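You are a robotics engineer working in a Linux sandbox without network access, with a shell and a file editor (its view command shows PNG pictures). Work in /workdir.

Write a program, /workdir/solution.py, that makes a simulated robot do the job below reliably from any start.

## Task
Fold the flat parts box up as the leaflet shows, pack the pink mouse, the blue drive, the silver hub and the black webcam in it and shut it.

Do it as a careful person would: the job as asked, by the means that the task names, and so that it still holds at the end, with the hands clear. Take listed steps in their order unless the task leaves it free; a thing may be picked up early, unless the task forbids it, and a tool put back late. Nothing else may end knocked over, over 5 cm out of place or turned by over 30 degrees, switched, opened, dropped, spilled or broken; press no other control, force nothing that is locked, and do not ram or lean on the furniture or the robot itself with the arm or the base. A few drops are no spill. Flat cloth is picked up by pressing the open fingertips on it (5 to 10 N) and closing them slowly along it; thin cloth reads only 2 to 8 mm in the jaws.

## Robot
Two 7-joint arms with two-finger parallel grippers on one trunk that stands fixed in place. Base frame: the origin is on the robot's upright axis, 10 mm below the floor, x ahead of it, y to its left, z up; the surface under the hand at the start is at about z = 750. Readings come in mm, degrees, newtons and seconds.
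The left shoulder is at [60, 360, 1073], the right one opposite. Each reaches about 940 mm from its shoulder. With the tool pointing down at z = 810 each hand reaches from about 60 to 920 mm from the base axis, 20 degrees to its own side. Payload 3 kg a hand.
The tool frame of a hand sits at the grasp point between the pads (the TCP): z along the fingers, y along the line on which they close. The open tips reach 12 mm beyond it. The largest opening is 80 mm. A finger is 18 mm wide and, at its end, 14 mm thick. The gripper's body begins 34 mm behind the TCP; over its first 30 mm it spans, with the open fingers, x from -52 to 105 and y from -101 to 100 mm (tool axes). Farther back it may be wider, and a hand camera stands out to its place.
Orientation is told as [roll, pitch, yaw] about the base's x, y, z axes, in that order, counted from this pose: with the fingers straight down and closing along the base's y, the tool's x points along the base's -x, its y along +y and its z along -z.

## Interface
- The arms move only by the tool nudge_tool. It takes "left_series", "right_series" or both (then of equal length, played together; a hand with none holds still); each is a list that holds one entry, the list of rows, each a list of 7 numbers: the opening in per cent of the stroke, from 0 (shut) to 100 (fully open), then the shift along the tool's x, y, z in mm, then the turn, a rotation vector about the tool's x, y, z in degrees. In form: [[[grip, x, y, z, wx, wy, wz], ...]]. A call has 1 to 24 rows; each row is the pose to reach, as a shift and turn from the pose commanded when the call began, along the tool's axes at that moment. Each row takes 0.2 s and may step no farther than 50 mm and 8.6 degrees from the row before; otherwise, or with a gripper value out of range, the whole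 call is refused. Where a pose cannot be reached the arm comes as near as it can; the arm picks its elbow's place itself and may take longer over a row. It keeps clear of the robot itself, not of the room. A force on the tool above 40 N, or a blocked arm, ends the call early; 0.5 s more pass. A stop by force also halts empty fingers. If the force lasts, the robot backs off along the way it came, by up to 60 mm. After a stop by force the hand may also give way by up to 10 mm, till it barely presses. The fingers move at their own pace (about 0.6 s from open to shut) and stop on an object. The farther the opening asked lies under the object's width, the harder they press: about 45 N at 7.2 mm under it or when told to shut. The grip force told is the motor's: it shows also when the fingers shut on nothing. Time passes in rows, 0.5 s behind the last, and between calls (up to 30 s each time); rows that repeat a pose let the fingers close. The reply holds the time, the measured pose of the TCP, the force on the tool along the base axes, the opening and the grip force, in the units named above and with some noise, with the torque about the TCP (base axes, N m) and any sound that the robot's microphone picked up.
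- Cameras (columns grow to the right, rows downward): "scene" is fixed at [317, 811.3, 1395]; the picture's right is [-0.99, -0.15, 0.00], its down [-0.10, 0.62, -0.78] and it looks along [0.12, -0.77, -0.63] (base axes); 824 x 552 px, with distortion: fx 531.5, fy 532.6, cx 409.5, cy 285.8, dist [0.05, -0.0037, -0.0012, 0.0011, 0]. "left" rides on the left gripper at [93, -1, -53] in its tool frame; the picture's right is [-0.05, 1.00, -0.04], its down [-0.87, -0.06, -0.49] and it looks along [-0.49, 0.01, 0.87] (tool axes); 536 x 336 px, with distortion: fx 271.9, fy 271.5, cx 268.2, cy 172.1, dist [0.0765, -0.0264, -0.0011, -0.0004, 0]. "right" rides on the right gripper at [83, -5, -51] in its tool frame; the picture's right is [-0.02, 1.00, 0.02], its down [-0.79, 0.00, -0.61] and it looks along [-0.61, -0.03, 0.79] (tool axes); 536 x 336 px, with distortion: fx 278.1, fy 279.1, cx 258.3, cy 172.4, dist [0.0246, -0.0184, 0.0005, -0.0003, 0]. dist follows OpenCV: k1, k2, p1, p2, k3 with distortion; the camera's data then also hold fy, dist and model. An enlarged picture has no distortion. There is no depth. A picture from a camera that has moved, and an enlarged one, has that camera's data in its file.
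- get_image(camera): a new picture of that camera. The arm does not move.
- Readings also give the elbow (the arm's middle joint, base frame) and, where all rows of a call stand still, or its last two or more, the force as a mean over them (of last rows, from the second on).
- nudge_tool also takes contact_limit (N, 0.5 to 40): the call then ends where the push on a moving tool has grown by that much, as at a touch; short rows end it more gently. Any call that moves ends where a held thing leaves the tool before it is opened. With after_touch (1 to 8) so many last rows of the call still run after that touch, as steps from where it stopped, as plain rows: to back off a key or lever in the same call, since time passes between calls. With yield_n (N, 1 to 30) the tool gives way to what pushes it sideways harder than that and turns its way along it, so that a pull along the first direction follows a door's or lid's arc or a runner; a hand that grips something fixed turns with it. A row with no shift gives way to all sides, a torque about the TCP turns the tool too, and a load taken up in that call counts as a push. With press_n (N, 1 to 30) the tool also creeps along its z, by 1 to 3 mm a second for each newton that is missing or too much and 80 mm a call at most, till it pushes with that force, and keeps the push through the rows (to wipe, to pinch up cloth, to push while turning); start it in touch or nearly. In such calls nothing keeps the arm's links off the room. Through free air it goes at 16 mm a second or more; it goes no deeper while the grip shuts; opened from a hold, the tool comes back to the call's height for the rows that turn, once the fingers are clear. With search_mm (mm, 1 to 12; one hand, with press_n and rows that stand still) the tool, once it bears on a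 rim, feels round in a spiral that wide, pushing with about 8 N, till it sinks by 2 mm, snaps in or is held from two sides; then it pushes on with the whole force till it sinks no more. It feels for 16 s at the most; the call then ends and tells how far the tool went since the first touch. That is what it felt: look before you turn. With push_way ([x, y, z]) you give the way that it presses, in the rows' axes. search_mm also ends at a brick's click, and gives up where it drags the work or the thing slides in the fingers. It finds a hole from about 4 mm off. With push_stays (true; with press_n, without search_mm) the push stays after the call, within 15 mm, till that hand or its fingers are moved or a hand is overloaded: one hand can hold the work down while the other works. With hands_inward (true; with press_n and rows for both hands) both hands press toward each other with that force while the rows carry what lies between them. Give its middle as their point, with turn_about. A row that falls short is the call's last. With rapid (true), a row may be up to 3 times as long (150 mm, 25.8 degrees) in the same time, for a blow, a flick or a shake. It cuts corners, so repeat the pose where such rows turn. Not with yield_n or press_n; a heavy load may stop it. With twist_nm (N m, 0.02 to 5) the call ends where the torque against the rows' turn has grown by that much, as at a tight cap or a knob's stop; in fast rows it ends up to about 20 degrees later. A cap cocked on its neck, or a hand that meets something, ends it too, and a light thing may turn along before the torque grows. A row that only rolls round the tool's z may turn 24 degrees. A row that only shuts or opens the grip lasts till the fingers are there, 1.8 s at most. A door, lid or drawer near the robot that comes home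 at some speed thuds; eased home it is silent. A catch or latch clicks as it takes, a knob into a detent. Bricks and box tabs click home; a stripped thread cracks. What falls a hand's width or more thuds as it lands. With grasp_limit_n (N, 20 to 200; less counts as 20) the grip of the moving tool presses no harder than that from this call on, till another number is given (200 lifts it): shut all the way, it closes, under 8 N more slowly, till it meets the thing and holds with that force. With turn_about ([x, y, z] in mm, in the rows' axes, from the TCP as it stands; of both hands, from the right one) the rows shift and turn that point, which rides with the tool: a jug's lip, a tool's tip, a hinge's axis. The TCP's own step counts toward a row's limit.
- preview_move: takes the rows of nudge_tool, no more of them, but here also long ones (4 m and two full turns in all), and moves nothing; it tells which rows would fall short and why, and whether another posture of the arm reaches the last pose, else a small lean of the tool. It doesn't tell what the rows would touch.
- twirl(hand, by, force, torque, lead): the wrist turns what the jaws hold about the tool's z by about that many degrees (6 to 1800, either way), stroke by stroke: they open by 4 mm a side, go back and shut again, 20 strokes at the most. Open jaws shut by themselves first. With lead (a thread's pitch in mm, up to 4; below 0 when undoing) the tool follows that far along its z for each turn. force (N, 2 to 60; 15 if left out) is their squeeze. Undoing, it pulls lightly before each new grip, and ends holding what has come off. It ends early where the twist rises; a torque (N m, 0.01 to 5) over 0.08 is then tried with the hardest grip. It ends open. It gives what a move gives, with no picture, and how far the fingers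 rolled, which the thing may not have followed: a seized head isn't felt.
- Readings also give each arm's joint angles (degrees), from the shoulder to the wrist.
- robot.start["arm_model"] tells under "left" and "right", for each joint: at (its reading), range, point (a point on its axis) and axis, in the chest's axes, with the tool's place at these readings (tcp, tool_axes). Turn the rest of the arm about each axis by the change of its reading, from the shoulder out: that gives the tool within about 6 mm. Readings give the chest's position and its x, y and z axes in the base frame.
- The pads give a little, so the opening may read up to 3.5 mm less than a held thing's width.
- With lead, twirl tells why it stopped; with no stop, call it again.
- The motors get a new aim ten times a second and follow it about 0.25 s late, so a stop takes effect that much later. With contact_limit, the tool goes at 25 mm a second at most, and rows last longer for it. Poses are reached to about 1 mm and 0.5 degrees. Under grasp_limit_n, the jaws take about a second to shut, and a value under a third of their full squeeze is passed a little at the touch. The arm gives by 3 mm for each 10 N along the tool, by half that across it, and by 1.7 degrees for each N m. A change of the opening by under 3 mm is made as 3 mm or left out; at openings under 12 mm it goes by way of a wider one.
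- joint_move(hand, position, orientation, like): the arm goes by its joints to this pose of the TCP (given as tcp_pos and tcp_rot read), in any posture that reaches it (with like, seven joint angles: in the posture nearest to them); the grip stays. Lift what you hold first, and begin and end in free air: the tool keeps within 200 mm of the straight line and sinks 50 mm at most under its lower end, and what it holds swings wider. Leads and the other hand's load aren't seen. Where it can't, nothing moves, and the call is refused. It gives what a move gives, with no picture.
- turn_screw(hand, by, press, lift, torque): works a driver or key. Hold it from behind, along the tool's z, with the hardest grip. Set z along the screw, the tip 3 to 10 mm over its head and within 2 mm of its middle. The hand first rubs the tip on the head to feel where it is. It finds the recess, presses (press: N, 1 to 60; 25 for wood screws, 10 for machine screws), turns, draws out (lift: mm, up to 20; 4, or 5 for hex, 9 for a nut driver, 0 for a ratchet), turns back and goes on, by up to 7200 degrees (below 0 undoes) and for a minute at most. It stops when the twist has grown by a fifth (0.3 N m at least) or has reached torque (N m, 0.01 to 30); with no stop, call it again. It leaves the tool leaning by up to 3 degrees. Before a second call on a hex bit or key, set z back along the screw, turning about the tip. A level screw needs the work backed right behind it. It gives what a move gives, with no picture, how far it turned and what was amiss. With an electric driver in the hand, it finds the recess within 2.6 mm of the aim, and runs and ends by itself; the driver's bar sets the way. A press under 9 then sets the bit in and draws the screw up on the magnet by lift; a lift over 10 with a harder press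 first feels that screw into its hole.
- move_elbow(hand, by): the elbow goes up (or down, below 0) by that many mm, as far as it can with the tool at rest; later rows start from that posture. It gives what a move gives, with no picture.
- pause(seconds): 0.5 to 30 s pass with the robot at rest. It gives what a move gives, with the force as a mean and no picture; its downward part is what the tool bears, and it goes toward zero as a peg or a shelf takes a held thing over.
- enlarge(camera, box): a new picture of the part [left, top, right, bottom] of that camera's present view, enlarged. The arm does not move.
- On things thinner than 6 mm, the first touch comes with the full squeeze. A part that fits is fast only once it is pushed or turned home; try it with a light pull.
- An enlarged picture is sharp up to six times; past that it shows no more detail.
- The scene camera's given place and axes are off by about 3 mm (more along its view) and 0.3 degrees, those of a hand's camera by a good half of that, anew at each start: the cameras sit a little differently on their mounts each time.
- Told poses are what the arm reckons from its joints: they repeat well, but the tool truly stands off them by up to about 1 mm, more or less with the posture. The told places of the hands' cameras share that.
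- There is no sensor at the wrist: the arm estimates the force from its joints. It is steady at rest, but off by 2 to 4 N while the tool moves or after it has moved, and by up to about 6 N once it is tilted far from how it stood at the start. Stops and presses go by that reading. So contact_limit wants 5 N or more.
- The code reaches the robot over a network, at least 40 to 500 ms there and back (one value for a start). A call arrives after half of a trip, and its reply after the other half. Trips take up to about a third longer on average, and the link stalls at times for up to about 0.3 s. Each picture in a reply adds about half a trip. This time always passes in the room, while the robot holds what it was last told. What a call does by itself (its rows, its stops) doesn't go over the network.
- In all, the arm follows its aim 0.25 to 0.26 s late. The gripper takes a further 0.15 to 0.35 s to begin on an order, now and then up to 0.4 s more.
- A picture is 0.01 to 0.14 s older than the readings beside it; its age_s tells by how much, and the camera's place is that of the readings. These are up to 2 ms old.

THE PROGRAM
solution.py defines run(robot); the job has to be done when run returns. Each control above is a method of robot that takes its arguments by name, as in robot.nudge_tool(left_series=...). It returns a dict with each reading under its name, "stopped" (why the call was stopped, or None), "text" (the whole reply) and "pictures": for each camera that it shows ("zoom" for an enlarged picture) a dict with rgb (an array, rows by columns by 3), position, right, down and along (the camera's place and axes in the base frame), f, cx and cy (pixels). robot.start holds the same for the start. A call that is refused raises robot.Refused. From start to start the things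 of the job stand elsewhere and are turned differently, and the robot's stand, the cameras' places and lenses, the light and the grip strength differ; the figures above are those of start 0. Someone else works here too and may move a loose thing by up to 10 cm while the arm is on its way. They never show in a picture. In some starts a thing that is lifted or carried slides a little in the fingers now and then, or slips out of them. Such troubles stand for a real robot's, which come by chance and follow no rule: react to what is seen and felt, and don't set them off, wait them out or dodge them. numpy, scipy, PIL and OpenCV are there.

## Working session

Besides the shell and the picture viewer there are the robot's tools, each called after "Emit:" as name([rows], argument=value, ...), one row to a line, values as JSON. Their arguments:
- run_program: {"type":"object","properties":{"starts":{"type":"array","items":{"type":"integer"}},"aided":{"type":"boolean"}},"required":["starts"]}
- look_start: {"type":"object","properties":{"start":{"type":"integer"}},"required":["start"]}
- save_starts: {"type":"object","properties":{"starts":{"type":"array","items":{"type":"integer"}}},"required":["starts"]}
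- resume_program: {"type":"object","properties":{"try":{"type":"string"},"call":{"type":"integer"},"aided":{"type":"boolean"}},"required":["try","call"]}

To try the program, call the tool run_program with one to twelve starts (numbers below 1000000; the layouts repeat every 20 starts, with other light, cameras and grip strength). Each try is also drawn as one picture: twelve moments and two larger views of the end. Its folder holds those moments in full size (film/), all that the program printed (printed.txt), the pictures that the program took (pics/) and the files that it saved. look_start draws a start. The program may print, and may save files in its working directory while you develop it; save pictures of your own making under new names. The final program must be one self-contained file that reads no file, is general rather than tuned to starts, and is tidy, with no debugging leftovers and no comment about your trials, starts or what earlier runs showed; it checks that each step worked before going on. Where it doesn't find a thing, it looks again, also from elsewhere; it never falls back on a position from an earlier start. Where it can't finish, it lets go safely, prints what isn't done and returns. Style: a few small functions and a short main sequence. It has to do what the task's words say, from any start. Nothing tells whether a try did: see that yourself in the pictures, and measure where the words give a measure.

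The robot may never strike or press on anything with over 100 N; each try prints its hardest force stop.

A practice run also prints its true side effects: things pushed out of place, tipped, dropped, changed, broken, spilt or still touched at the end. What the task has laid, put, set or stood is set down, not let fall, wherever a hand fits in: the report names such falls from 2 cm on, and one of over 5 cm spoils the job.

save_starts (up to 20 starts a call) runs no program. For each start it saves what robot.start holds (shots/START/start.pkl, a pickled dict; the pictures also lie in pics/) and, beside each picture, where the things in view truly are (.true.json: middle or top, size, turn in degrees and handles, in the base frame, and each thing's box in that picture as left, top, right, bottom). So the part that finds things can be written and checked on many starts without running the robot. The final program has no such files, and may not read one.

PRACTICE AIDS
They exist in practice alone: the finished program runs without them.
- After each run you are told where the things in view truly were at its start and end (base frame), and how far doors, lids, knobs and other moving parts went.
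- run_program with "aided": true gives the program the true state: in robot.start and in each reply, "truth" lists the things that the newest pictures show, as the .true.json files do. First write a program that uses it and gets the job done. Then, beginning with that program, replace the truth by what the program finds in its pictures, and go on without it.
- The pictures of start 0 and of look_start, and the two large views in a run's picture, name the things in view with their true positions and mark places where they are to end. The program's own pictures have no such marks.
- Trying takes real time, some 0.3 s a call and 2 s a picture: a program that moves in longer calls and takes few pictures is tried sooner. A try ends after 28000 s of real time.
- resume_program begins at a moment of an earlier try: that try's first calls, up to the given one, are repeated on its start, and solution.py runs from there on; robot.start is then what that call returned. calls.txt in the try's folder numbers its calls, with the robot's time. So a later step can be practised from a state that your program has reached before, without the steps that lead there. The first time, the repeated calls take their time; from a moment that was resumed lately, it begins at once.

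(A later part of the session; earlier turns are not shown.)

```bash
cd /workdir && cat src/62_tray.py
```

```text
# ---------------------------------------------------------------- making the tray

# For each work: a good x, y and yaw of the box, and places of a wrist (arm, x, y) with the least
# and the greatest distance that they may have from its shoulder.
WORK = {
    "tray": (vec(530, 150, -2), [("left", -140, 90, 230, 750), ("left", -330, -80, 200, 750),
                                 ("left", 100, -180, 300, 780), ("right", 150, -90, 300, 845),
                                 ("right", -250, -80, 485, 720)]),
    "lid": (vec(540, 150, -14), [("left", -100, 215, 335, 750), ("left", 100, -170, 300, 760),
                                 ("left", -214, 378, 290, 772), ("left", 214, 378, 290, 772),
                                 ("right", 0, -70, 300, 750)]),
}
ASIDE = vec(-30, -40, 0)  # takes the right hand from the left side out from under the left arm


def sign_of(name):
    """1 for a panel on the right, -1 for one on the left."""
    return np.sign(PANELS[name].outline[0][0])


def tipped(name, angle):
    """The floor's frame when it is tipped up about that panel's crease."""
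    panel = PANELS[name]
    frame = swung(heading(panel.outward) * panel.hinge + UP * CARD / 2, heading(panel.outward + 90), angle)
    return Frame(frame.origin + UP * angle / 27, R=frame.R)


def side_grip(name, y, camera, lean):
    """The pose that holds a side upright by its faces, leaning along it."""
    return tips(vec(PANELS[name].hinge * sign_of(name), y, 26), tool(camera, lean, 90), 0)


def over_wall(x, camera, y, z, lean, gap, side=None):
    """A pose at the front wall, leaning away from the box."""
    return tips(vec(x, y, z), tool(camera, lean, -90), gap, side)


def grip_card(arm, name):
    arm.grip(0, grasp_limit_n=FULL_GRIP)
    if arm.measured().gap < 1:
        raise Trouble(f"the {name} is not in the fingers")


def take_hold(cell, way, name):
    """Grip the side or wall at the way's first pose. The hand follows the edge of a slanting side
    while its fingers bring that upright."""
    grip, (cos, sin, _) = way.poses[0], heading(np.clip(cell.angles[name], 35, 90))
    slanting = shifted(grip, (WALL - 9.5 / sin) * cos * heading(PANELS[name].outward) + WALL * (sin - 1) * UP)
    width = 19 * cos / sin + CARD
    descend(cell, way.arm, slanting._replace(gap=width + 32))
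    way.arm.grip(width + 5, grasp_limit_n=FULL_GRIP)
    way.arm.move(grip, step=8)
    grip_card(way.arm, name)
    return way


def hold_down(cell, way, force):
    """Press on the card at the way's first pose, and keep pressing."""
    descend(cell, way.arm, way.poses[0])
    way.arm.press(-UP, force, settle=8, push_stays=True)


def at_left_edge(camera, angle, below):
    """The pose with the back of a finger on the left side and its tip that far below the edge."""
    lean = np.clip(angle / 4 - 4, -1, 15)
    cos, sin, _ = heading(max(angle, 90 - lean))
    edge = folded("left side", {"left side": angle}, (-146.5, -12, 0))
    return finger_back(edge + below * vec(cos, 0, -sin), tool(camera, lean, 180), 14, 0)


def rub_edge_up(cell, camera):
    """Push on the flat side's edge and take it up by friction. Where the finger loses it, the
    blank is slid a little, as the table's edge may be in the way."""
    holder, arm = cell.arms
    poses = [at_left_edge(camera, angle, 0.7) for angle in (0, 8, 16, 24, 32, 45)]
    arm.move(shifted(poses[0], vec(-4.5, 0, 40)), shifted(poses[0], -4.5 * X), step=10)
    arm.move(shifted(poses[0], 2 * X), step=3)
    arm.press(X, 15, settle=6)
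    arm.aim = poses[0]
    arm.press(X, 15, *poses[1:3], step=3)
    if arm.force()[0] > -5:
        arm.back_off(40 * UP, ASIDE)
        holder.drag(-10 * X)
        raise Trouble("the left side's edge slips off")
    arm.press(X, 13, *poses[3:5], step=3)
    arm.move(poses[5], step=4)
    slid = (arm.measured().p - poses[5].p) * X
    cell.box = Frame(cell.box.to_base(slid), cell.box.yaw)
    arm.back_off(-35 * X)


def raise_left_side(cell):
    """The left hand holds the blank down while the right one pushes the side upright."""
    def pushing(camera):
        poses = [at_left_edge(camera, angle, 9) for angle in range(15, 140, 10)]
        coming = [shifted(poses[0], by - 14 * X) for by in (ASIDE + 36 * UP, 36 * UP, 0)]
        return Way(cell.right, coming + [shifted(pose, 2 * X) for pose in poses], how=camera)

    ways = [pushing(-90), pushing(90)]
    holds = [Way(cell.left, [tips(vec(50, 12, CARD + lean / 10), tool(toward + flip, lean, toward), OPEN)])
             for toward, lean, flip in product((0, 30, 60), (15, 25), (0, 180))]
    hold_down(cell, approach(cell, holds, "left side", helper=ways[0].poses[1::2]), 22)
    arm, poses, _, camera = reach(cell, ways, alone=False)
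    descend(cell, arm, poses[0])
    if cell.angles["left side"] < 13:
        rub_edge_up(cell, camera)
    arm.move(*poses[1:3], step=15, settle=2)
    arm.move(*poses[3:], step=5)
    arm.back_off(-50 * X, ASIDE)
    cell.angles["left side"] = sprung(128)
    withdraw(cell)
    confirm(cell, cell.left, "left side", 52)


def work_places(cell, work):
    """Places for the box that are on the table, clear of the rest, and in reach for that work,
    the best first."""
    box, outline, things = cell.box, edges(cell.angles, 25), thing_points(cell)[:, :2]
    support = vec((-112, -82, 0), (-112, 82, 0), (-50, 280, 0))
    elbow_room = along([(205, -130, 0), (205, 250, 0), (120, 340, 0)], 30)
    liked, needs = WORK[work]
    shoulders = vec(*[getattr(cell, need[0]).shoulder for need in needs])
    *wrists, nearest, farthest = vec(*[need[1:] for need in needs]).T

    def from_things(frame):
        return cdist(frame.to_base(outline)[:, :2], things).min()

    def cost(shift):
        frame = box.moved(*shift)
        away = norm((frame.to_base(np.column_stack([*wrists, nearest * 0])) - shoulders)[:, :2])
        from_edge = cell.table.to_local(frame.to_base(support))[:, 0].min()
        lacking = vec(-from_edge, 16 - from_edge, -leaflet_distance(cell, frame.to_base(elbow_room)).min(),
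                      np.maximum(nearest - away, away - farthest).max(), 28 - from_things(frame),
                      8 - min(from_things(box.moved(*shift * t)) for t in (0.3, 0.65)))
        return (norm((vec(*frame.origin[:2], frame.yaw) - liked) * (1, 0.6, 4))
                + lacking.clip(0) @ (8, 2, 8, 5, 12, 30))

    best = min(vec(*product(range(-120, 121, 20), range(-120, 161, 20), range(-66, 25, 6))), key=cost)
    around = best + vec(*product(range(-2, 3), repeat=3)) * (8, 8, 2)
    return [box.moved(*shift) for shift in sorted(around, key=cost)]


def place_box(cell, work, lack=None):
    """Slide the box by a raised side to where the hands can do that work and, if they lacked
    room, where they have it to spare."""
    def will_do(place):
        return not lack or all(lack.cured_at(cell, place.moved(x, y, 0)) for x, y in product((5, -5), repeat=2))

    places, card, ways = work_places(cell, work), standing_edges(cell.angles), []
    goal = next(filter(will_do, places), places[0])
    side = "right side" if cell.angles["right side"] > 45 else "left side"
    stages = [Frame(cell.box.to_local(goal.origin) * t + UP * z, (goal.yaw - cell.box.yaw) * t)
              for t, z in ((0, 0), (0, 2), (0.33, 2), (0.67, 2), (1, 2), (1, 0))]
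    for arm, y, camera in product(cell.arms, (45, 0), (90, -90)):
        grip = side_grip(side, y, camera, 0)
        ways.append(Way(arm, [stage.place(grip) for stage in stages],
                        [stage.to_base(card) for stage in stages]))
    arm, poses, *_ = take_hold(cell, approach(cell, ways), side)
    arm.move(*poses, step=12)
    cell.box = Frame(cell.box.to_base(stages[-1].origin), cell.box.yaw + stages[-1].yaw)
    cell.work = work
    let_go(cell, arm)


def raise_right_side(cell):
    """The left hand keeps the side on the table while the right one tips the floor up and back."""
    angles, hinge = np.linspace(0, 50, 8), -PANELS["left side"].hinge * X
    lifts = [tipped("right side", angle).to_base(hinge) - hinge for angle in angles]
    card = tipped("right side", 50).to_base(edges({"right side": 50, "left side": 40}))
    ways = [Way(cell.right, [shifted(side_grip("left side", -52, *how), lift) for lift in lifts])
            for how in product((-90, 90), (-15, 0, -28))]
    holds = [Way(cell.left, [tips(vec(122, 50, 4 + lean / 3), tool(camera, lean, camera + 90), 14)], [card])
             for camera, lean in product((0, 15, -15), (8, 17, 0))]
    right, poses, *_ = take_hold(cell, approach(cell, ways, helper=holds[0].poses), "left side")
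    hold_down(cell, reach(cell, holds, alone=False, helper=poses), 22)
    right.move(*poses, step=15)
    rise(cell, cell.left, 60)
    right.move(*poses[::-1], step=15)
    cell.angles["right side"] = sprung(50)
    withdraw(cell)
    confirm(cell, cell.left, "right side", 13)


def hold_side(cell, holder, helper, *loose):
    """Hold the side that leaves the other hand room for those poses."""
    side = "right side" if holder is cell.left else "left side"
    grips = [side_grip(side, *vec(48, camera, lean) * -holder.sign)
             for camera, lean in product((90, -90), (30, 15))]
    take_hold(cell, approach(cell, [Way(holder, [grip]) for grip in grips], *loose, helper=helper), side)


def flatten_side(cell, name):
    """Sweep the side over and press it down, so that it springs back to upright."""
    def sweeping(camera, angle):
        x, y, z = folded(name, {name: angle}, (143 * sign, 45 * sign, 0))
        lower, wider = vec(13, 3.5) * max(heading(angle)[0], 0)
        return tips(vec(x + (8 + wider) * sign, y, max(z - lower, 2)), tool(camera), 24)

    sign = sign_of(name)
    holder, arm = cell.arms if sign < 0 else cell.arms[::-1]
    ways = [Way(arm, [sweeping(camera, angle) for angle in range(20, 141, 10)]) for camera in (180, 0)]
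    hold_side(cell, holder, ways[0].poses[::3], name)
    poses, way = reach(cell, ways, alone=False).poses, vec(-0.37 * sign, 0, -0.93)
    descend(cell, arm, shifted(poses[0], 7 * sign * X))
    arm.move(*poses, step=6)
    for _ in range(6):
        arm.press(way, 29, settle=9)
        if tip_of(arm.measured())[2] < 20:
            break
        arm.move(shifted(arm.aim, -6 * way), step=4)
    arm.back_off(-20 * way, -35 * way)
    cell.angles.update({ear: -35 for ear in PANELS if PANELS[ear].parent == name}, **{name: 90})
    withdraw(cell)
    confirm(cell, cell.left, name, 78)


def ways_to_sweep(cell, arm, name):
    """Ways to push an ear round. On the side that is not held, the hand turns with the ear and
    pushes it near the floor, or that side would give way."""
    def pushing(lean, toward, camera, angle):
        spot = sign_of(name) * (124 if held else 111), -arm.sign * 116, -11 if camera % 180 else -8
        R = tool(camera, lean, toward) if held else tool(camera + max(angle, 0), 0.72 * lean, toward)
        return tips(folded(name, {PANELS[name].parent: 90, name: angle}, spot), R, 0)

    held, away = sign_of(name) == arm.sign, -90 * arm.sign
    angles = np.linspace(min(cell.angles[name], 40) - 42, 172, 20)
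    leans = (0, 0), (14, away), (20, away - 45), (20, away + 45), (25, 0)
    for lean, camera in product(leans, (away, 180, 0) if held else (180, 0)):
        first, *rest = [pushing(*lean, camera, angle) for angle in (*angles, *angles[angles > 65][::-1])]
        yield Way(arm, [shifted(first, 8 * sign_of(name) * X), *rest])


def fold_ear(cell, name):
    """One hand holds the box, the other pushes the ear nearly onto its side: it springs back to square."""
    holder, arm = cell.arms if "front" in name else cell.arms[::-1]
    ways = list(ways_to_sweep(cell, arm, name))
    hold_side(cell, holder, ways[0].poses[::3], name)
    poses = reach(cell, ways, alone=False).poses
    descend(cell, arm, poses[0])
    arm.move(*poses, step=10)
    cell.angles[name] = 90
    withdraw(cell)
    confirm(cell, cell.left, name, 60)


def ways_to_tip(cell, name, y, leans, angles):
    """Ways to fold a wall that lies on the table by tipping the floor up, held by its right side."""
    for angle, lean, camera in product(angles, leans, (90, -90)):
        grip, stages = side_grip("right side", y, camera, lean), np.linspace(0, angle, 8)
        yield Way(cell.left, [tipped(name, stage).place(grip) for stage in stages],
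                  [tipped(name, stage).to_base(edges({**cell.angles, name: stage})) for stage in stages])


def raise_front_wall(cell):
    """The right hand keeps the wall on the table while the left one tips the floor up and back."""
    holds = [Way(cell.right, [over_wall(x, -90, -118, 8, lean, 14)])
             for lean, x in product((23, 17, 12), (-14, 20, -45))]
    ways = list(ways_to_tip(cell, "front wall", 53, (32, 24), (55, 50)))
    left, poses, *_ = take_hold(cell, approach(cell, ways, helper=holds[0].poses), "right side")
    hold_down(cell, reach(cell, holds, alone=False, helper=poses), 14)
    left.move(*poses)
    cell.right.back_off(vec(0, -25, 20), vec(0, -55, 30))
    left.move(*poses[::-1])
    cell.angles["front wall"] = sprung(57)
    withdraw(cell)
    confirm(cell, left, "front wall", 14)


def rolling(x, camera, rest):
    """Poses that push the front wall up with the back of one finger, bend the inner wall over
    the ears with it, and bring both fingers down astride the double wall."""
    def pushing(wall, top, lean=25, gap=44):
        R, angles = tool(camera, lean, -90), {"front wall": wall, "wall top": top}
        edge, face = folded("inner wall", angles, [(x, -175, 0), (x, -165, 0)])
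        return finger_back(edge + 10 * R[:, 2] if wall < 65 else face, R, gap, 90)

    pushes = [pushing(*stage) for stage in (
        (rest, 0, 15, 16), (max(rest, 48), 0, 22, 30), (62, 2), (75, 4), (88, 10), (90, 35), (90, 60))]
    astride = [over_wall(x, camera, *stage) for stage in (
        (-89, 33, 25, 40, -90), (-85, 30, 15, 37, -90), (-84, 27, 0, 34, -90), (-68.5, 16, 0, 31))]
    return [shifted(pushes[0], -14 * Y), *pushes, *astride]


def rock_home(arm, x, camera):
    """Pinch the double wall and rock it, which draws the inner wall's tabs down into their slots."""
    arm.move(over_wall(x, camera, -70, 7, -10, 28), step=5)
    arm.move(over_wall(x, camera, -73, 7, -10, 0), step=4, settle=3)
    rocks = 0
    for lean in (-6, -2, 2, 6, *[0, -9] * 8):
        gap = arm.measured().gap
        arm.move(over_wall(x, camera, gap / 2 - 83, 8, lean, 0), step=4, settle=2)
        if rocks == 3:
            return
        rocks += lean == -9 and 2 * CARD < gap < 3.5 * CARD
    raise Trouble("the inner wall does not go home")


def roll_front_wall(cell):
    """Roll the inner wall over the ears and lock it."""
    hold_side(cell, cell.left, rolling(12, 180, 30)[-3:], "front wall")
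    card = [standing_edges({**cell.angles, "front wall": 0})]
    arm, poses, _, how = reach(cell, [Way(cell.right, rolling(*how, cell.angles["front wall"]), card, how)
                                      for how in product((12, -20), (180, 0))], alone=False)
    descend(cell, arm, poses[0])
    for pose in poses[1:]:
        arm.move(pose, step=5, grasp_limit_n=FULL_GRIP)
    let_go(cell, cell.left)
    stand_by(cell, cell.left)
    rock_home(arm, *how)
    cell.angles.update({name: 90 for name in PANELS if name not in COVER})
    withdraw(cell)


def press_front_wall(cell):
    arm, (top,), *_ = approach(cell, [Way(cell.right, [tips(vec(0, -77, 50), tool(camera), OPEN)])
                                      for camera in (-90, 90)])
    descend(cell, arm, top)
    arm.move(shifted(top, -3 * UP), step=3)
    arm.press(-UP, 25, settle=12)
    rise(cell, arm)


def raise_back_wall(cell):
    """The lid's weight keeps the wall on the table while the tray is tipped up and back."""
    ways = list(ways_to_tip(cell, "back wall", -20, (-28, -22), (90, 80)))
    arm, poses, *_ = take_hold(cell, approach(cell, ways), "right side")
    arm.move(*poses, *poses[::-1])
    cell.angles["back wall"] = 25
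    let_go(cell, arm)
    confirm(cell, arm, "back wall", 12)
```

```bash
cd /workdir && cat src/70_pack.py src/80_shut.py src/10_geometry.py src/20_blank.py
```

```text
# ---------------------------------------------------------------- packing

GRIP_HEIGHT, CARRY_HEIGHT = 4.0, 62.0


def way_to_carry(cell, name, place, arm, grip, slack, swing):
    """Take the thing with that grip, the fingers that much wider than it, and carry it low to the
    place, turning it by about that angle."""
    thing = cell.things[name]
    start, yaw = cell.box.to_local(thing.origin), thing.yaw - cell.box.yaw
    swing += half_turns_off(place.yaw - yaw - swing)
    stages = [Frame((*(start + t * (place.origin - start))[:2], CARRY_HEIGHT), yaw + t * swing)
              for t in np.linspace(0, 1, 7)]
    first = Frame(start, yaw).place(grip)._replace(gap=min(THINGS[name].size[1] + slack, OPEN))
    return Way(arm, [first, *[stage.place(grip) for stage in stages]], how=(grip, slack, swing))


def approach_thing(cell, name, place):
    """Take a hand over the thing, and aim anew at what its camera shows from there."""
    for _ in range(4):
        expected = cell.things[name]
        least = half_turns_off(place.yaw + cell.box.yaw - expected.yaw)
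        choices = product((0, 14, -14), (22, 13), (least, least - np.copysign(180, least)),
                          cell.arms[::-1], (0, 180))
        ways = [way_to_carry(cell, name, place, arm, tips(vec(off, 0, GRIP_HEIGHT), tool(camera), 0), *how)
                for off, *how, arm, camera in choices]
        way = reach(cell, ways, touching=name)
        if track(cell, name, views_over(cell, way)) and expected.distance(cell.things[name], 40) < 12:
            return way_to_carry(cell, name, place, way.arm, *way.how)
    raise Trouble(f"the {name} is not where it seemed")


def drag_clear(cell, name):
    """Slide the thing under the fingertips away from what stands too near it."""
    def over(cameras):
        top = cell.box.to_local(cell.things[name].origin) + UP * (WALL + 15)
        return [Way(arm, [tips(top, tool(camera), 0)]) for arm, camera in product(cell.arms, cameras)]

    def room_along(shift):
        return sum(cdist((own + t * shift)[:, :2], near[:, :2]).min(1).clip(max=35).sum() for t in (0.5, 1))

    way = reach(cell, over((180, -90, 90)))
    if not track(cell, name, views_over(cell, way)):
        return
    own = cell.box.to_local(cell.things[name].to_base(square_grid(0.5, 0.25) * THINGS[name].size)).reshape(-1, 3)
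    near = np.vstack([standing_edges(cell.angles), cell.box.to_local(thing_points(cell, but=name))])
    descend(cell, way.arm, over([azimuth(way.poses[0].R[:, 0])])[0].poses[0])
    way.arm.lower(GRIP_HEIGHT, step=2)
    way.arm.drag(max((26 * heading(angle) for angle in range(0, 360, 15)), key=room_along))


def grip_thing(arm, name):
    arm.grip(0, grasp_limit_n=25)
    if not 0.42 < arm.measured().gap / THINGS[name].size[1] < 1.2:
        raise Trouble(f"the {name} is not in the fingers")


def set_down(arm):
    """Lower what the hand holds till it stands, and open a little."""
    arm.lower(GRIP_HEIGHT + 2, step=4)
    arm.grip(arm.measured().gap + 6)


def in_box(cell, name):
    x, y, _ = np.abs(cell.box.to_local(cell.things[name].origin))
    return x < PANELS["right side"].hinge and y < PANELS["back wall"].hinge


def look_into_box(cell):
    """Find the box and what is in it."""
    nearest_first = sorted(cell.arms, key=lambda arm: norm(arm.aim.p))
    ways = [Way(arm, [tips(UP * safe_height(cell) + 40 * heading(camera), tool(camera), OPEN)])
            for arm, camera in product(nearest_first, (-90, 180, 0))]
    inside = [name for name in THINGS if in_box(cell, name)]
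    views = views_over(cell, reach(cell, ways))
    look(cell, views)
    for name in inside:
        track(cell, name, views)


def taken_along(thing, start, end):
    """Where a thing is on the table after the hand that holds it went from one pose to the other."""
    R = end.R @ start.R.T
    x, y, _ = end.p + R @ (thing.origin - start.p)
    return Frame((x, y, thing.origin[2]), thing.yaw + azimuth(R[:, 0]))


def carry(cell, name, place):
    try:
        arm, (grip, *carried), *_ = approach_thing(cell, name, place)
        descend(cell, arm, grip)
    except Trouble:
        drag_clear(cell, name)
        raise
    grip_thing(arm, name)
    try:
        arm.move(*carried, settle=1, loaded=True)
    finally:
        cell.things[name] = taken_along(cell.things[name], cell.box.place(grip), arm.commanded)
        grip_thing(arm, name)
        set_down(arm)


def put_in(cell, name):
    place = THINGS[name].place
    try:
        carry(cell, name, place)
    finally:
        withdraw(cell)
        look_into_box(cell)
    if norm(cell.box.to_local(cell.things[name].origin) - place.origin) > 17:
        raise Trouble(f"the {name} is not in its place")


def pack(cell, name):
    """Put the thing in its place; where it cannot be got there, anywhere in the box will do."""
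    with suppress(Trouble):
        attempt(cell, put_in, name, tries=3)
    if not in_box(cell, name):
        raise Trouble(f"the {name} is not in the box")


def put_back(cell):
    """Return the things that someone has moved close to the card."""
    def from_card(thing):
        return norm(edges(cell.angles) - cell.box.to_local(thing.origin)).min()

    before = dict(cell.things)
    for name, views in zip(THINGS, tee(lookouts(cell), len(THINGS))):
        find_thing(cell, name, views)
    for name, thing in before.items():
        if from_card(cell.things[name]) < min(from_card(thing) - 20, 110):
            carry(cell, name, Frame(cell.box.to_local(thing.origin), thing.yaw - cell.box.yaw))


# ---------------------------------------------------------------- shutting

HALF_SHUT, TUCKING = 56, range(58, 83, 2)  # angles of the lid's crease


def behind_lid(slope):
    """The pose that pushes the lid's far end with the sides of both fingers."""
    R = tool(90, 22, 90)
    corner = folded("lid", {"back wall": min(slope, 90), "lid": max(slope - 90, 0)}, (0, 280, 0))
    return tips(corner + R @ (9, 0, min(20, corner[2] - 8)), R, OPEN)


def astride_hinge(camera, lid):
    """The pose with one finger as a stop behind the back wall and the other one on the lid."""
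    return tips(vec(0, 84, 36), tool(camera, 96 - lid, 90), OPEN, 90)


def before_box(y, z):
    return over_wall(0, -90, y, z, 30, OPEN)


def before_flap(lid, flap):
    """The pose of the right hand whose fingertips hold the flap at these crease angles."""
    _, y, z = folded("flap", {"back wall": 90, "lid": lid, "flap": flap}, (0, 303, 0))
    return before_box(y - 7, max(z - 4, 59))


def way_to_shut(cell, camera):
    """The left hand's poses: up to where the box needs no holding, over to half shut, and down."""
    rest = min(cell.angles["back wall"] + cell.angles["lid"], 40)
    on_lid = folded("lid", {"back wall": 90, "lid": 40}, (0, 249, 0))
    up = [shifted(behind_lid(rest), 50 * Y), *map(behind_lid, np.linspace(rest, 114, 10)),
          finger_back(on_lid, tool(camera, 30, 90), OPEN, -90)]
    over = [shifted(astride_hinge(camera, 50), 9 * Y), astride_hinge(camera, HALF_SHUT)]
    down = [astride_hinge(camera, lid) for lid in TUCKING]
    return Way(cell.left, up + over + down, [standing_edges({})], (up, over, down))


def swing_lid_over(cell, up, over):
    descend(cell, cell.left, up[0])
    cell.angles.update({"back wall": sprung(90), "lid": sprung(HALF_SHUT)})
    cell.left.move(*up, step=12)
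    cell.right.back_off(18 * UP, -45 * Y)
    cell.left.move(*over, step=8)


def tuck_flap(cell, down):
    """The right hand guides the flap in behind the front wall while the left one brings the lid down."""
    left, right = cell.arms
    right.move(before_box(-115, 175), before_flap(HALF_SHUT - 10, 0))
    right.move(*[before_flap(HALF_SHUT, flap) for flap in range(15, 106, 15)], step=8)
    for lid, pose in zip(TUCKING, down):
        left.move(pose, step=2)
        right.move(before_flap(lid, min(110, 182 - lid)), step=3)
    right.back_off(-60 * Y)
    left.move(shifted(down[-1], -6 * UP), step=2)
    left.press(-UP, 15, settle=9)
    left.back_off(vec(0, 4, 12))


def confirm_shut(cell):
    """See that the lid stays down, from as high as an open one would stand."""
    ways = [Way(arm, [tips(vec(0, -40, safe_height(cell)) + 60 * heading(camera), tool(camera), OPEN)])
            for arm, camera in product(cell.arms, (180, 0))]
    views = views_over(cell, reach(cell, ways))
    _, angles, share = match_box(views, cell.box, dict.fromkeys(PANELS, 90.0), ["lid"])
    if share < 0.55 or angles["back wall"] + angles["lid"] < 172:
        raise Trouble("the lid springs back")


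def shut(cell):
    """The right hand holds the box down till the left one has pushed the lid over."""
    hold_down(cell, approach(cell, [Way(cell.right, [before_box(-71, 52)])]), 18)
    up, over, down = reach(cell, [way_to_shut(cell, camera) for camera in (180, 0)], alone=False).how
    swing_lid_over(cell, up, over)
    tuck_flap(cell, down)
    confirm_shut(cell)
    for arm in cell.arms:
        stand_by(cell, arm)


"""Fold the flat parts box, pack the four things in it and shut it.

Lengths are in mm and angles in degrees. The box frame has its origin on the table under the
middle of the box's floor, y toward the lid and z up.
"""
import re
from collections import namedtuple
from contextlib import suppress
from functools import cached_property
from itertools import cycle, islice, product, tee

import cv2
import numpy as np
from scipy import ndimage
from scipy.optimize import least_squares
from scipy.spatial.distance import cdist
from scipy.spatial.transform import Rotation


class Trouble(Exception):
    """A step did not work out."""


# ---------------------------------------------------------------- geometry

def vec(*values):
    return np.array(values, float)


X, Y, UP = np.eye(3)
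TOOL_DOWN = np.diag([-1.0, 1.0, -1.0])
TIP, FINGER, OPEN = 12.0, 13.0, 80.0  # tips beyond the TCP, their thickness, widest opening
Pose = namedtuple("Pose", "p R gap")


def turn(axis, angle):
    return Rotation.from_rotvec(np.multiply.outer(angle, axis), degrees=True).as_matrix()


def heading(angle):
    return vec(np.cos(np.radians(angle)), np.sin(np.radians(angle)), 0)


def azimuth(v):
    return np.degrees(np.arctan2(v[..., 1], v[..., 0]))


def half_turns_off(angle):
    """The angle, brought between -90 and 90 by half turns."""
    return (angle + 90) % 180 - 90


def norm(v):
    return np.linalg.norm(v, axis=-1)


def along(corners, spacing):
    """Points along the line through the corners."""
    corners = np.asarray(corners, float)
    return np.vstack([np.linspace(a, b, int(norm(b - a) / spacing) + 2)
                      for a, b in zip(corners, corners[1:])])


def square_grid(reach, spacing):
    steps = np.arange(-reach, reach + spacing / 2, spacing)
    return np.dstack(np.meshgrid(steps, steps, 0))


def box_distance(points, low, high):
    """Signed distance of points from an axis-aligned box."""
    out = np.maximum(np.subtract(low, points), np.subtract(points, high))
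    return norm(np.maximum(out, 0)) + np.minimum(out.max(-1), 0)


def tool(camera, lean=0, toward=0):
    """Tool axes: fingers down, camera toward one azimuth, wrist leaning toward another."""
    return turn(heading(toward + 90), lean) @ turn(UP, camera - 180) @ TOOL_DOWN


def tips(point, R, gap, side=None):
    """The pose with the middle of the fingertips at the point or, given a side (an azimuth),
    the gripping edge of the fingertip on that side."""
    y = 0 if side is None else gap / 2 * np.sign(R[:, 1] @ heading(side))
    return Pose(point - R @ vec(0, y, TIP), R, gap)


def finger_back(point, R, gap, side):
    """The pose with the outer edge of the fingertip on that side at the point."""
    return tips(point, R, gap + 2 * FINGER, side)._replace(gap=gap)


def tip_of(pose):
    return pose.p + TIP * pose.R[:, 2]


def shifted(pose, by):
    return pose._replace(p=pose.p + by)


def swung(pivot, axis, angle):
    """The frame that is turned about the line through the pivot."""
    R = turn(axis, angle)
    return Frame(pivot - R @ pivot, R=R)


class Frame:
    """A place with its axes."""

    def __init__(self, origin, yaw=0.0, R=None):
        self.origin, self.R = np.array(origin, float), turn(UP, yaw) if R is None else R
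        self.yaw = azimuth(self.R[:, 0])

    def to_base(self, points):
        return np.asarray(points, float) @ self.R.T + self.origin

    def to_local(self, points):
        return (np.asarray(points, float) - self.origin) @ self.R

    def place(self, pose):
        return Pose(self.to_base(pose.p), self.R @ pose.R, pose.gap)

    def relative(self, pose):
        return Pose(self.to_local(pose.p), self.R.T @ pose.R, pose.gap)

    def moved(self, x, y, yaw, z=0.0):
        return Frame(self.origin + (x, y, z), self.yaw + yaw)

    def distance(self, other, radius):
        """How far a point that far from the origin lies from its place in the other frame."""
        return norm(other.origin - self.origin) + radius * norm(other.R[:, 0] - self.R[:, 0])


# ---------------------------------------------------------------- the blank

CARD, WALL = 3.0, 45.0  # its thickness, and the height of the box's walls
Panel = namedtuple("Panel", "parent outward hinge outline")


def mirrored(half):
    return half + [(-x, y) for x, y in reversed(half)]


def cut_blank():
    """The panels as they lie flat: parent, azimuth away from it, place of the crease, outline."""
    panels = {
        "floor": Panel(None, 0, 0, mirrored([(101.5, -81.5), (101.5, 81.5)])),
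        "front wall": Panel("floor", -90, 81.5, mirrored([(102.5, -126.5), (102.5, -81.5)])),
        "wall top": Panel("front wall", -90, 126.5, mirrored([(98.5, -133.3), (98.5, -126.5)])),
        "inner wall": Panel("wall top", -90, 133.3, mirrored([(95.5, -175.3), (98.5, -133.3)])),
        "back wall": Panel("floor", 90, 81.5, mirrored([(101, 81.5), (101, 126.5)])),
        "lid": Panel("back wall", 90, 126.5, mirrored([(97.2, 126.5), (97.2, 279.3)])),
        "flap": Panel("lid", 90, 279.3, mirrored([(91.5, 279.3), (80, 315.5)])),
    }
    for side, sign, outward in (("right", 1, 0), ("left", -1, 180)):
        for name, parent, way, hinge, outline in (
            ("side", "floor", outward, 101.5,
             [(101.5, -78.3), (146.5, -78.3), (146.5, 78.3), (101.5, 78.3)]),
            ("back ear", f"{side} side", 90, 78.3,
             [(104, 78.3), (144.5, 78.3), (144.5, 110), (134.5, 130), (104, 130)]),
            ("front ear", f"{side} side", -90, 78.3,
             [(104, -136.5), (134, -136.5), (144, -116), (144, -78.3), (104, -78.3)]),
            ("wing", "lid", outward, 97.2,
             [(97.2, 131.5), (106, 134), (118, 146), (133.2, 172), (133.2, 258), (97.2, 272)]),
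        ):
            panels[f"{side} {name}"] = Panel(parent, way, hinge,
                                             [(sign * x, y) for x, y in outline][::sign])
    return panels


PANELS = cut_blank()
COVER = ("back wall", "lid", "left wing", "right wing", "flap")  # still free once the tray is locked


def panel_frame(name, angles):
    """The frame that takes the flat panel to its place at these crease angles."""
    frame = Frame((0, 0, 0))
    while (panel := PANELS[name]).parent:
        pivot = heading(panel.outward) * panel.hinge + UP * CARD / 2
        fold = swung(pivot, heading(panel.outward - 90), angles.get(name, 0))
        frame, name = Frame(fold.to_base(frame.origin), R=fold.R @ frame.R), panel.parent
    return frame


def folded(name, angles, points=None):
    """Where points of a panel (its outline if none are given) are at these crease angles."""
    if points is None:
        points = [(*corner, CARD / 2) for corner in PANELS[name].outline]
    return panel_frame(name, angles).to_base(points)


def sprung(angle):
    """About where a crease comes to rest after it was bent to that angle."""
    return 0.59 * (angle - 12)


def edges(angles, spacing=12):
    """Points along the edges of all panels."""
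    outlines = [folded(name, angles) for name in PANELS]
    return np.vstack([along([*corners, corners[0]], spacing) for corners in outlines])


def standing_edges(angles):
    points = edges(angles)
    return points[points[:, 2] > 2 * CARD]


def faces(angles):
    """The outlines of both faces of all panels."""
    both = [folded(name, angles, [(*corner, z) for z in (0, CARD) for corner in panel.outline])
            for name, panel in PANELS.items()]
    return [face for corners in both for face in np.split(corners, 2)]
```

```bash
cd /workdir && cat src/45_sight.py src/46_things.py; cat dev/mk.sh dev/rs; ls dev
```

```text
# ---------------------------------------------------------------- pictures

CARD_BROWN = 0.22
MOUNT_SPREAD = vec(1, 1, 2, 0.12, 0.12, 0.12, 0.5)


class View:
    """A picture of a hand's camera, without distortion, and where it was taken from."""

    def __init__(self, arm):
        picture = arm.robot.get_image(camera=arm.name)["pictures"][arm.name]
        self.arm = arm
        self.K = vec((picture["f"], 0, picture["cx"]),
                     (0, picture.get("fy", picture["f"]), picture["cy"]), (0, 0, 1))
        self.told = Frame(picture["position"],
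                          R=vec(picture["right"], picture["down"], picture["along"]).T)
        self.mount(arm.mount)
        rgb, dist = np.float32(picture["rgb"]), np.float32(picture.get("dist", np.zeros(5)))
        self.colour = np.log(cv2.undistort(cv2.GaussianBlur(rgb, (0, 0), 1), self.K, dist) + 6)
        self.seen = np.uint8(cv2.undistort(np.ones(rgb.shape[:2]), self.K, dist) > 0.99)
        self.mask_robot()
        if arm.white is None:
            arm.white = self.table_colour()

    def mask_robot(self):
        hand, other = self.arm.cell.box.place(self.arm.measured()), self.arm.cell.other(self.arm)
        for sign in (-1, 1):
            finger = [(x, sign * (hand.gap / 2 + y), z) for x in (-14, 14)
                      for y, z in ((-4, 16), (18, 16), (31, -30), (-4, -30))]
            pixels = np.int32(self.project(hand.p + finger @ hand.R.T))
            cv2.fillConvexPoly(self.seen, cv2.convexHull(pixels), 0)
        centres, radii = other.balls(other.joints())
        centres = self.camera.to_local(centres[0])
        grazing = np.sqrt(np.maximum(norm(centres) ** 2 - (radii + 6) ** 2, 1))
        self.seen[(self.rays @ centres.T > grazing).any(2)] = 0

    def table_colour(self):
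        table = (650, 0, self.arm.cell.box.origin[2]) + square_grid(220, 5) * (1, 2, 1)
        colours = np.dstack([self.sample(part * self.seen, table) for part in cv2.split(self.colour)])
        return np.median(colours[(np.ptp(colours, axis=2) < 0.25) & (colours[..., 1] > 4)], 0)

    def mount(self, error):
        """Correct the camera's told place by a shift and a turn along its own axes."""
        self.camera = Frame(self.told.to_base(error[:3]), R=self.told.R @ turn(error[3:6], 1))

    def project(self, points):
        rays = self.camera.to_local(points) @ self.K.T
        return rays[..., :2] / np.maximum(rays[..., 2:], 1)

    def sample(self, layer, points, outside=0):
        rows_columns = np.moveaxis(self.project(points), -1, 0)[::-1]
        return ndimage.map_coordinates(layer, rows_columns, float, order=1, cval=outside)

    @cached_property
    def rays(self):
        """The direction of each pixel in the camera's axes."""
        rays = np.dstack([*np.indices(self.seen.shape)[::-1], np.ones(self.seen.shape)])
        rays = rays @ np.linalg.inv(self.K).T
        return rays / norm(rays)[..., None]

    @cached_property
    def tint(self):
        """Brightness, red over green and green over blue, as logarithms against the table."""
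        red, green, blue = np.moveaxis(self.colour - self.arm.white, -1, 0)
        return green, red - green, green - blue

    @cached_property
    def card(self):
        """1 where the picture shows card, -1 where it shows something else, 0 where nothing."""
        _, reddish, yellowish = self.tint
        brown = reddish + yellowish - 2 * np.maximum(reddish - yellowish - 0.1, 0)
        return np.where(cv2.medianBlur(np.float32(brown), 5) > CARD_BROWN, 1, -1) * self.seen

    @cached_property
    def off_card(self):
        """The signed distance in pixels from the edge of the card."""
        outside, inside = (ndimage.distance_transform_edt(part) for part in (self.card < 1, self.card > -1))
        return cv2.GaussianBlur(outside - inside + self.card / 2, (0, 0), 1)


def covered(eye, outlines, points):
    """Which points lie, seen from the eye, within one of the convex outlines."""
    within = np.zeros(len(points), bool)
    for rays in (corners - eye for corners in outlines):
        walls = np.cross(rays, np.roll(rays, -1, 0))
        within |= ((points - eye) @ walls.T * (walls @ rays.mean(0)) > 0).all(1)
    return within


def silhouette(eye, outlines, spacing):
    """Points on the silhouette of the outlines, as mixtures of their corners, and the ways
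    outward from them."""
    corners, mixtures, ways = np.vstack(outlines), [], []
    for own in np.split(np.eye(len(corners)), np.cumsum(list(map(len, outlines[:-1])))):
        for a, b in zip(own, np.roll(own, -1, 0)):
            edge, spoke = (b - a) @ corners, (a - own.mean(0)) @ corners
            way, count = spoke - edge * (spoke @ edge) / (edge @ edge), int(norm(edge) / spacing) + 1
            mixtures += [a + (b - a) * (k + 0.5) / count for k in range(count)]
            ways += [way / norm(way)] * count
    points, ways = mixtures @ corners, np.array(ways)
    free = ~(covered(eye, outlines, points + 0.2 * ways) | covered(eye, outlines, points + 6 * ways))
    return np.array(mixtures)[free], ways[free]


def search(views, outlines, frame, reach, swing):
    """The place within that reach and swing where the outlines best match the card in view."""
    rims = [silhouette(frame.to_local(view.camera.origin), outlines, 25) for view in views]
    while reach > 4:
        steps, band = np.linspace(-reach, reach, 31 if reach > 40 else 9), np.clip(reach / 2, 4, 14)
        shifts = vec(*product(steps, steps, [0]))
        yaws = np.linspace(-swing, swing, max(7, int(swing / 6) * 2 + 1))
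        scores = -np.add.outer(np.abs(yaws) * 3, norm(shifts)) / 1000
        for (k, yaw), (view, (mixtures, ways)) in product(enumerate(yaws), zip(views, rims)):
            points = mixtures @ np.vstack(outlines)
            inner, outer = (view.sample(view.card, frame.moved(0, 0, yaw).to_base(points + by * ways)
                                        + shifts[:, None]) for by in (-band, band))
            scores[k] += (np.maximum(inner, 0) * np.maximum(-outer, 0) + np.minimum(inner, 0) / 2).sum(1)
        k, n = np.unravel_index(scores.argmax(), scores.shape)
        frame = frame.moved(*shifts[n, :2], yaws[k])
        reach, swing = 1.3 * (steps[1] - steps[0]), 1.3 * (yaws[1] - yaws[0])
    return frame


def misfit(view, outlines, frame):
    """A function that tells, for outlines and a frame near the given ones, by how many pixels
    the points of the silhouette miss the card's edge."""
    def points(shape, place):
        return mixtures @ place.to_base(np.vstack(shape))

    mixtures, _ = silhouette(frame.to_local(view.camera.origin), outlines, 5)
    well_seen = cv2.erode(view.seen, np.ones((13, 13)), borderValue=0)
    mixtures = mixtures[view.sample(well_seen, points(outlines, frame)) > 0.5]
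    return lambda *near: view.sample(view.off_card, points(*near), 9) - view.arm.mount[6]


def locate(views, outlines, frame, reach, swing):
    """The frame nearby that fits best, and the share of the silhouette that then fits."""
    frame = search(views, outlines, frame, reach, swing)
    misses = [misfit(view, outlines, frame) for view in views]
    result = least_squares(
        lambda x: np.concatenate([x / (8, 8, 3), *[miss(outlines, frame.moved(*x)) for miss in misses]]),
        np.zeros(3), loss="cauchy")
    return frame.moved(*result.x), np.sum(np.abs(result.fun[3:]) < 2 + reach / 60) / max(len(result.fun), 60)


def coverage(view, outlines, frame):
    """The pixels of card, less the other pixels, within the outlines."""
    within = np.zeros_like(view.seen)
    for corners in outlines:
        cv2.fillConvexPoly(within, np.int32(8 * view.project(frame.to_base(corners))), 1, shift=3)
    return view.card[within > 0].sum()


def gauge(views, frame, angles, name, candidates):
    """Of these angles for a crease, the one that the pictures speak for."""
    def merit(angle):
        outlines = faces({**angles, name: angle})
        return sum(coverage(view, outlines, frame) for view in views) - 3 * abs(angle - angles[name])

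    return max([angles[name], *candidates], key=merit)


def refine(views, frame, angles, names):
    """The box's frame and those crease angles fitted finely, and the share that then fits."""
    def changed(x):
        return {**angles, **{name: angles[name] + by for name, by in zip(names, x[3:])}}

    def residuals(x):
        outlines = faces(changed(x))
        return np.concatenate([x / spread, *[miss(outlines, frame.moved(*x[:3])) for miss in misses]])

    misses, spread = [misfit(view, faces(angles), frame) for view in views], [8, 8, 3] + [3] * len(names)
    result = least_squares(residuals, np.zeros(len(spread)), loss="cauchy", ftol=1e-3, max_nfev=25)
    return frame.moved(*result.x[:3]), changed(result.x), np.mean(np.abs(result.fun) < 2)


def match_box(views, frame, angles, loose):
    """Fit the box to the views from a place and crease angles that are about right, except for
    those of the loose panels."""
    def fit_from(place):
        guess = dict(angles)
        for name in loose:
            guess[name] = gauge(views, place, guess, name, range(-44 if "ear" in name else 0, 98, 4))
        for name in free:
            nearby = guess[name] + vec(-14, -8, -3, 3, 8, 14)
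            guess[name] = min(gauge(views, place, guess, name, nearby), 98)
        return refine(views, *refine(views, place, guess, free)[:2], free)

    free = [name for name in (COVER if angles["inner wall"] else PANELS) if angles[name] or name in loose]
    return max(map(fit_from, (frame, search(views, faces(angles), frame, 40, 8))), key=lambda fit: fit[2])


def calibrate(cell, views):
    """Fit the flat blank's place and both cameras' mounts to pictures from several sides."""
    blank = faces({})
    misses = [misfit(view, blank, cell.box) for view in views]

    def residuals(x):
        cell.left.mount, cell.right.mount = mounts = x[3:].reshape(2, -1)
        for view in views:
            view.mount(view.arm.mount)
        return np.concatenate([*mounts / MOUNT_SPREAD, *[miss(blank, cell.box.moved(*x[:3])) for miss in misses]])

    x = np.zeros(17)
    for loss in ("soft_l1", "cauchy"):
        x = least_squares(residuals, x, loss=loss, max_nfev=40).x
    if np.mean(np.abs(residuals(x)) < 2) < 0.7:
        raise Trouble("the blank's pictures do not agree")
    cell.box = cell.box.moved(*x[:3])


# ---------------------------------------------------------------- the loose things

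def blackness(view):
    """How dark a pixel is, unless it is the tinted shade of something else."""
    dark = -2 * (view.colour - view.arm.white).max(2) - 0.9
    return np.minimum(dark, 3.5 - 10 * np.hypot(*view.tint[1:]))


def paleness(view):
    """How much a grey pixel stands out from the shadow or the card around it."""
    bright, reddish, yellowish = view.tint
    grey = (np.hypot(reddish, yellowish) < 0.14) * (bright > -0.6) * np.float32(view.seen)
    spread = 14 * view.K[0, 0] / view.arm.cell.box.to_local(view.camera.origin)[2]
    around, weight = (ndimage.gaussian_filter(part, spread) for part in (bright * grey, grey + 1e-3))
    return grey * (25 * (bright - around / weight) + ndimage.binary_fill_holes(view.card > 0))


# How a thing looks: the level at which it is matched, how much a pixel is like it, and its shape
# within a window (half sizes). A thing that has fallen may show its other side.
Looks = namedtuple("Looks", "level likeness shape window")
Kind = namedtuple("Kind", "size place looks other_side", defaults=[None])
THINGS = {
    "pink mouse": Kind(
        vec(92, 54, 31), Frame((-50, -20, CARD), 133),
        Looks(14, lambda view: 3 * (view.tint[1] - view.tint[2]) - 0.3,
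              lambda x, y: np.hypot(x / 46, y / 27) < 1, (58, 39))),
    "blue drive": Kind(
        vec(75, 45, 17), Frame((-21, 48, CARD), 0),
        Looks(9, lambda view: ndimage.binary_fill_holes(view.tint[1] + view.tint[2] < -0.26),
              lambda x, y: (x < 40) & (y < 24), (52, 35))),
    "silver hub": Kind(  # known by its row of four dark ports
        vec(88, 30, 18), Frame((56, 24, CARD), 117),
        Looks(18, lambda view: 1.5 * ndimage.black_tophat(view.colour[..., 0], 15),
              lambda x, y: (x < 36) & (np.abs(x % 19 - 9.5) < 3.5) & (y < 7), (40, 12)),
        Looks(22, paleness, lambda x, y: (x < 46) & (y < 12), (54, 20))),
    "black webcam": Kind(
        vec(72, 31, 26), Frame((21, -25, CARD), 134),
        Looks(13, blackness, lambda x, y: (x < 39) & (y < 16), (54, 32))),
}
LIKE_ENOUGH = 0.75


def thing_points(cell, but=None):
    """Points on the tops of the loose things."""
    grid = square_grid(1, 0.25) * 0.54 + 1.08 * UP
    tops = [frame.to_base(grid * THINGS[name].size) for name, frame in cell.things.items() if name != but]
    return np.reshape(tops, (-1, 3))


def spot(view, looks, around, reach):
    """Where, within that reach of a point, the picture shows a thing with those looks, or None."""
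    grid, patch = around + square_grid(reach + 60, 2), square_grid(60, 2)
    likeness = np.clip(looks.likeness(view), 0.0, 1.0) * (view.card < 0)
    likeness = view.sample(likeness, grid + UP * looks.level)
    blobs, _ = ndimage.label(likeness > 0.3)
    too_long = [False] + [max(blobs[part].shape) > 75 for part in ndimage.find_objects(blobs)]
    likeness[np.array(too_long)[blobs]] = 0
    ripple = np.indices(likeness.shape).sum(0) % 2 * 0.06  # keeps faint marks from matching
    picture, best = np.float32(ndimage.gaussian_filter(likeness, 1) + ripple), (LIKE_ENOUGH, None)
    for yaw in range(0, 180, 3):
        x, y, _ = np.moveaxis(np.abs(Frame((0, 0, 0), yaw).to_local(patch)), -1, 0)
        window = np.float32((x < looks.window[0]) & (y < looks.window[1]))
        pattern = ndimage.gaussian_filter(np.float32(looks.shape(x, y)), 1.2)
        scores = cv2.matchTemplate(picture, pattern, cv2.TM_CCOEFF_NORMED, mask=window)
        _, score, _, (column, row) = cv2.minMaxLoc(scores)
        if score > best[0]:
            best = score, Frame(grid[row + len(patch) // 2, column + len(patch) // 2], yaw)
    return best[1]


#!/bin/bash
cat /workdir/src/*.py /workdir/dev/hooks.py - > /workdir/solution.py
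#!/bin/bash
# rs run start call 'todo expr'
/workdir/dev/mk.sh <<F
S = $(/workdir/dev/st $1 $2 $3)
def run(robot): steps(robot, $4, S)
F
arm.py
chk.py
creep.py
dry.py
ed.py
evlook.py
evspot.py
ex.py
fake.py
geo.py
grid.py
hooks.py
layouts.pkl
leaf.py
lg
lib.py
loud.py
maps.py
mk.sh
mont.py
off.py
one.py
ortho.py
pass1.py
pass2.py
pert.py
poses.npy
rep.py
rs
rsc.py
sc.py
shut_091.py
spk.py
st
sum.py
trial.py
vis.py
wy.py
```

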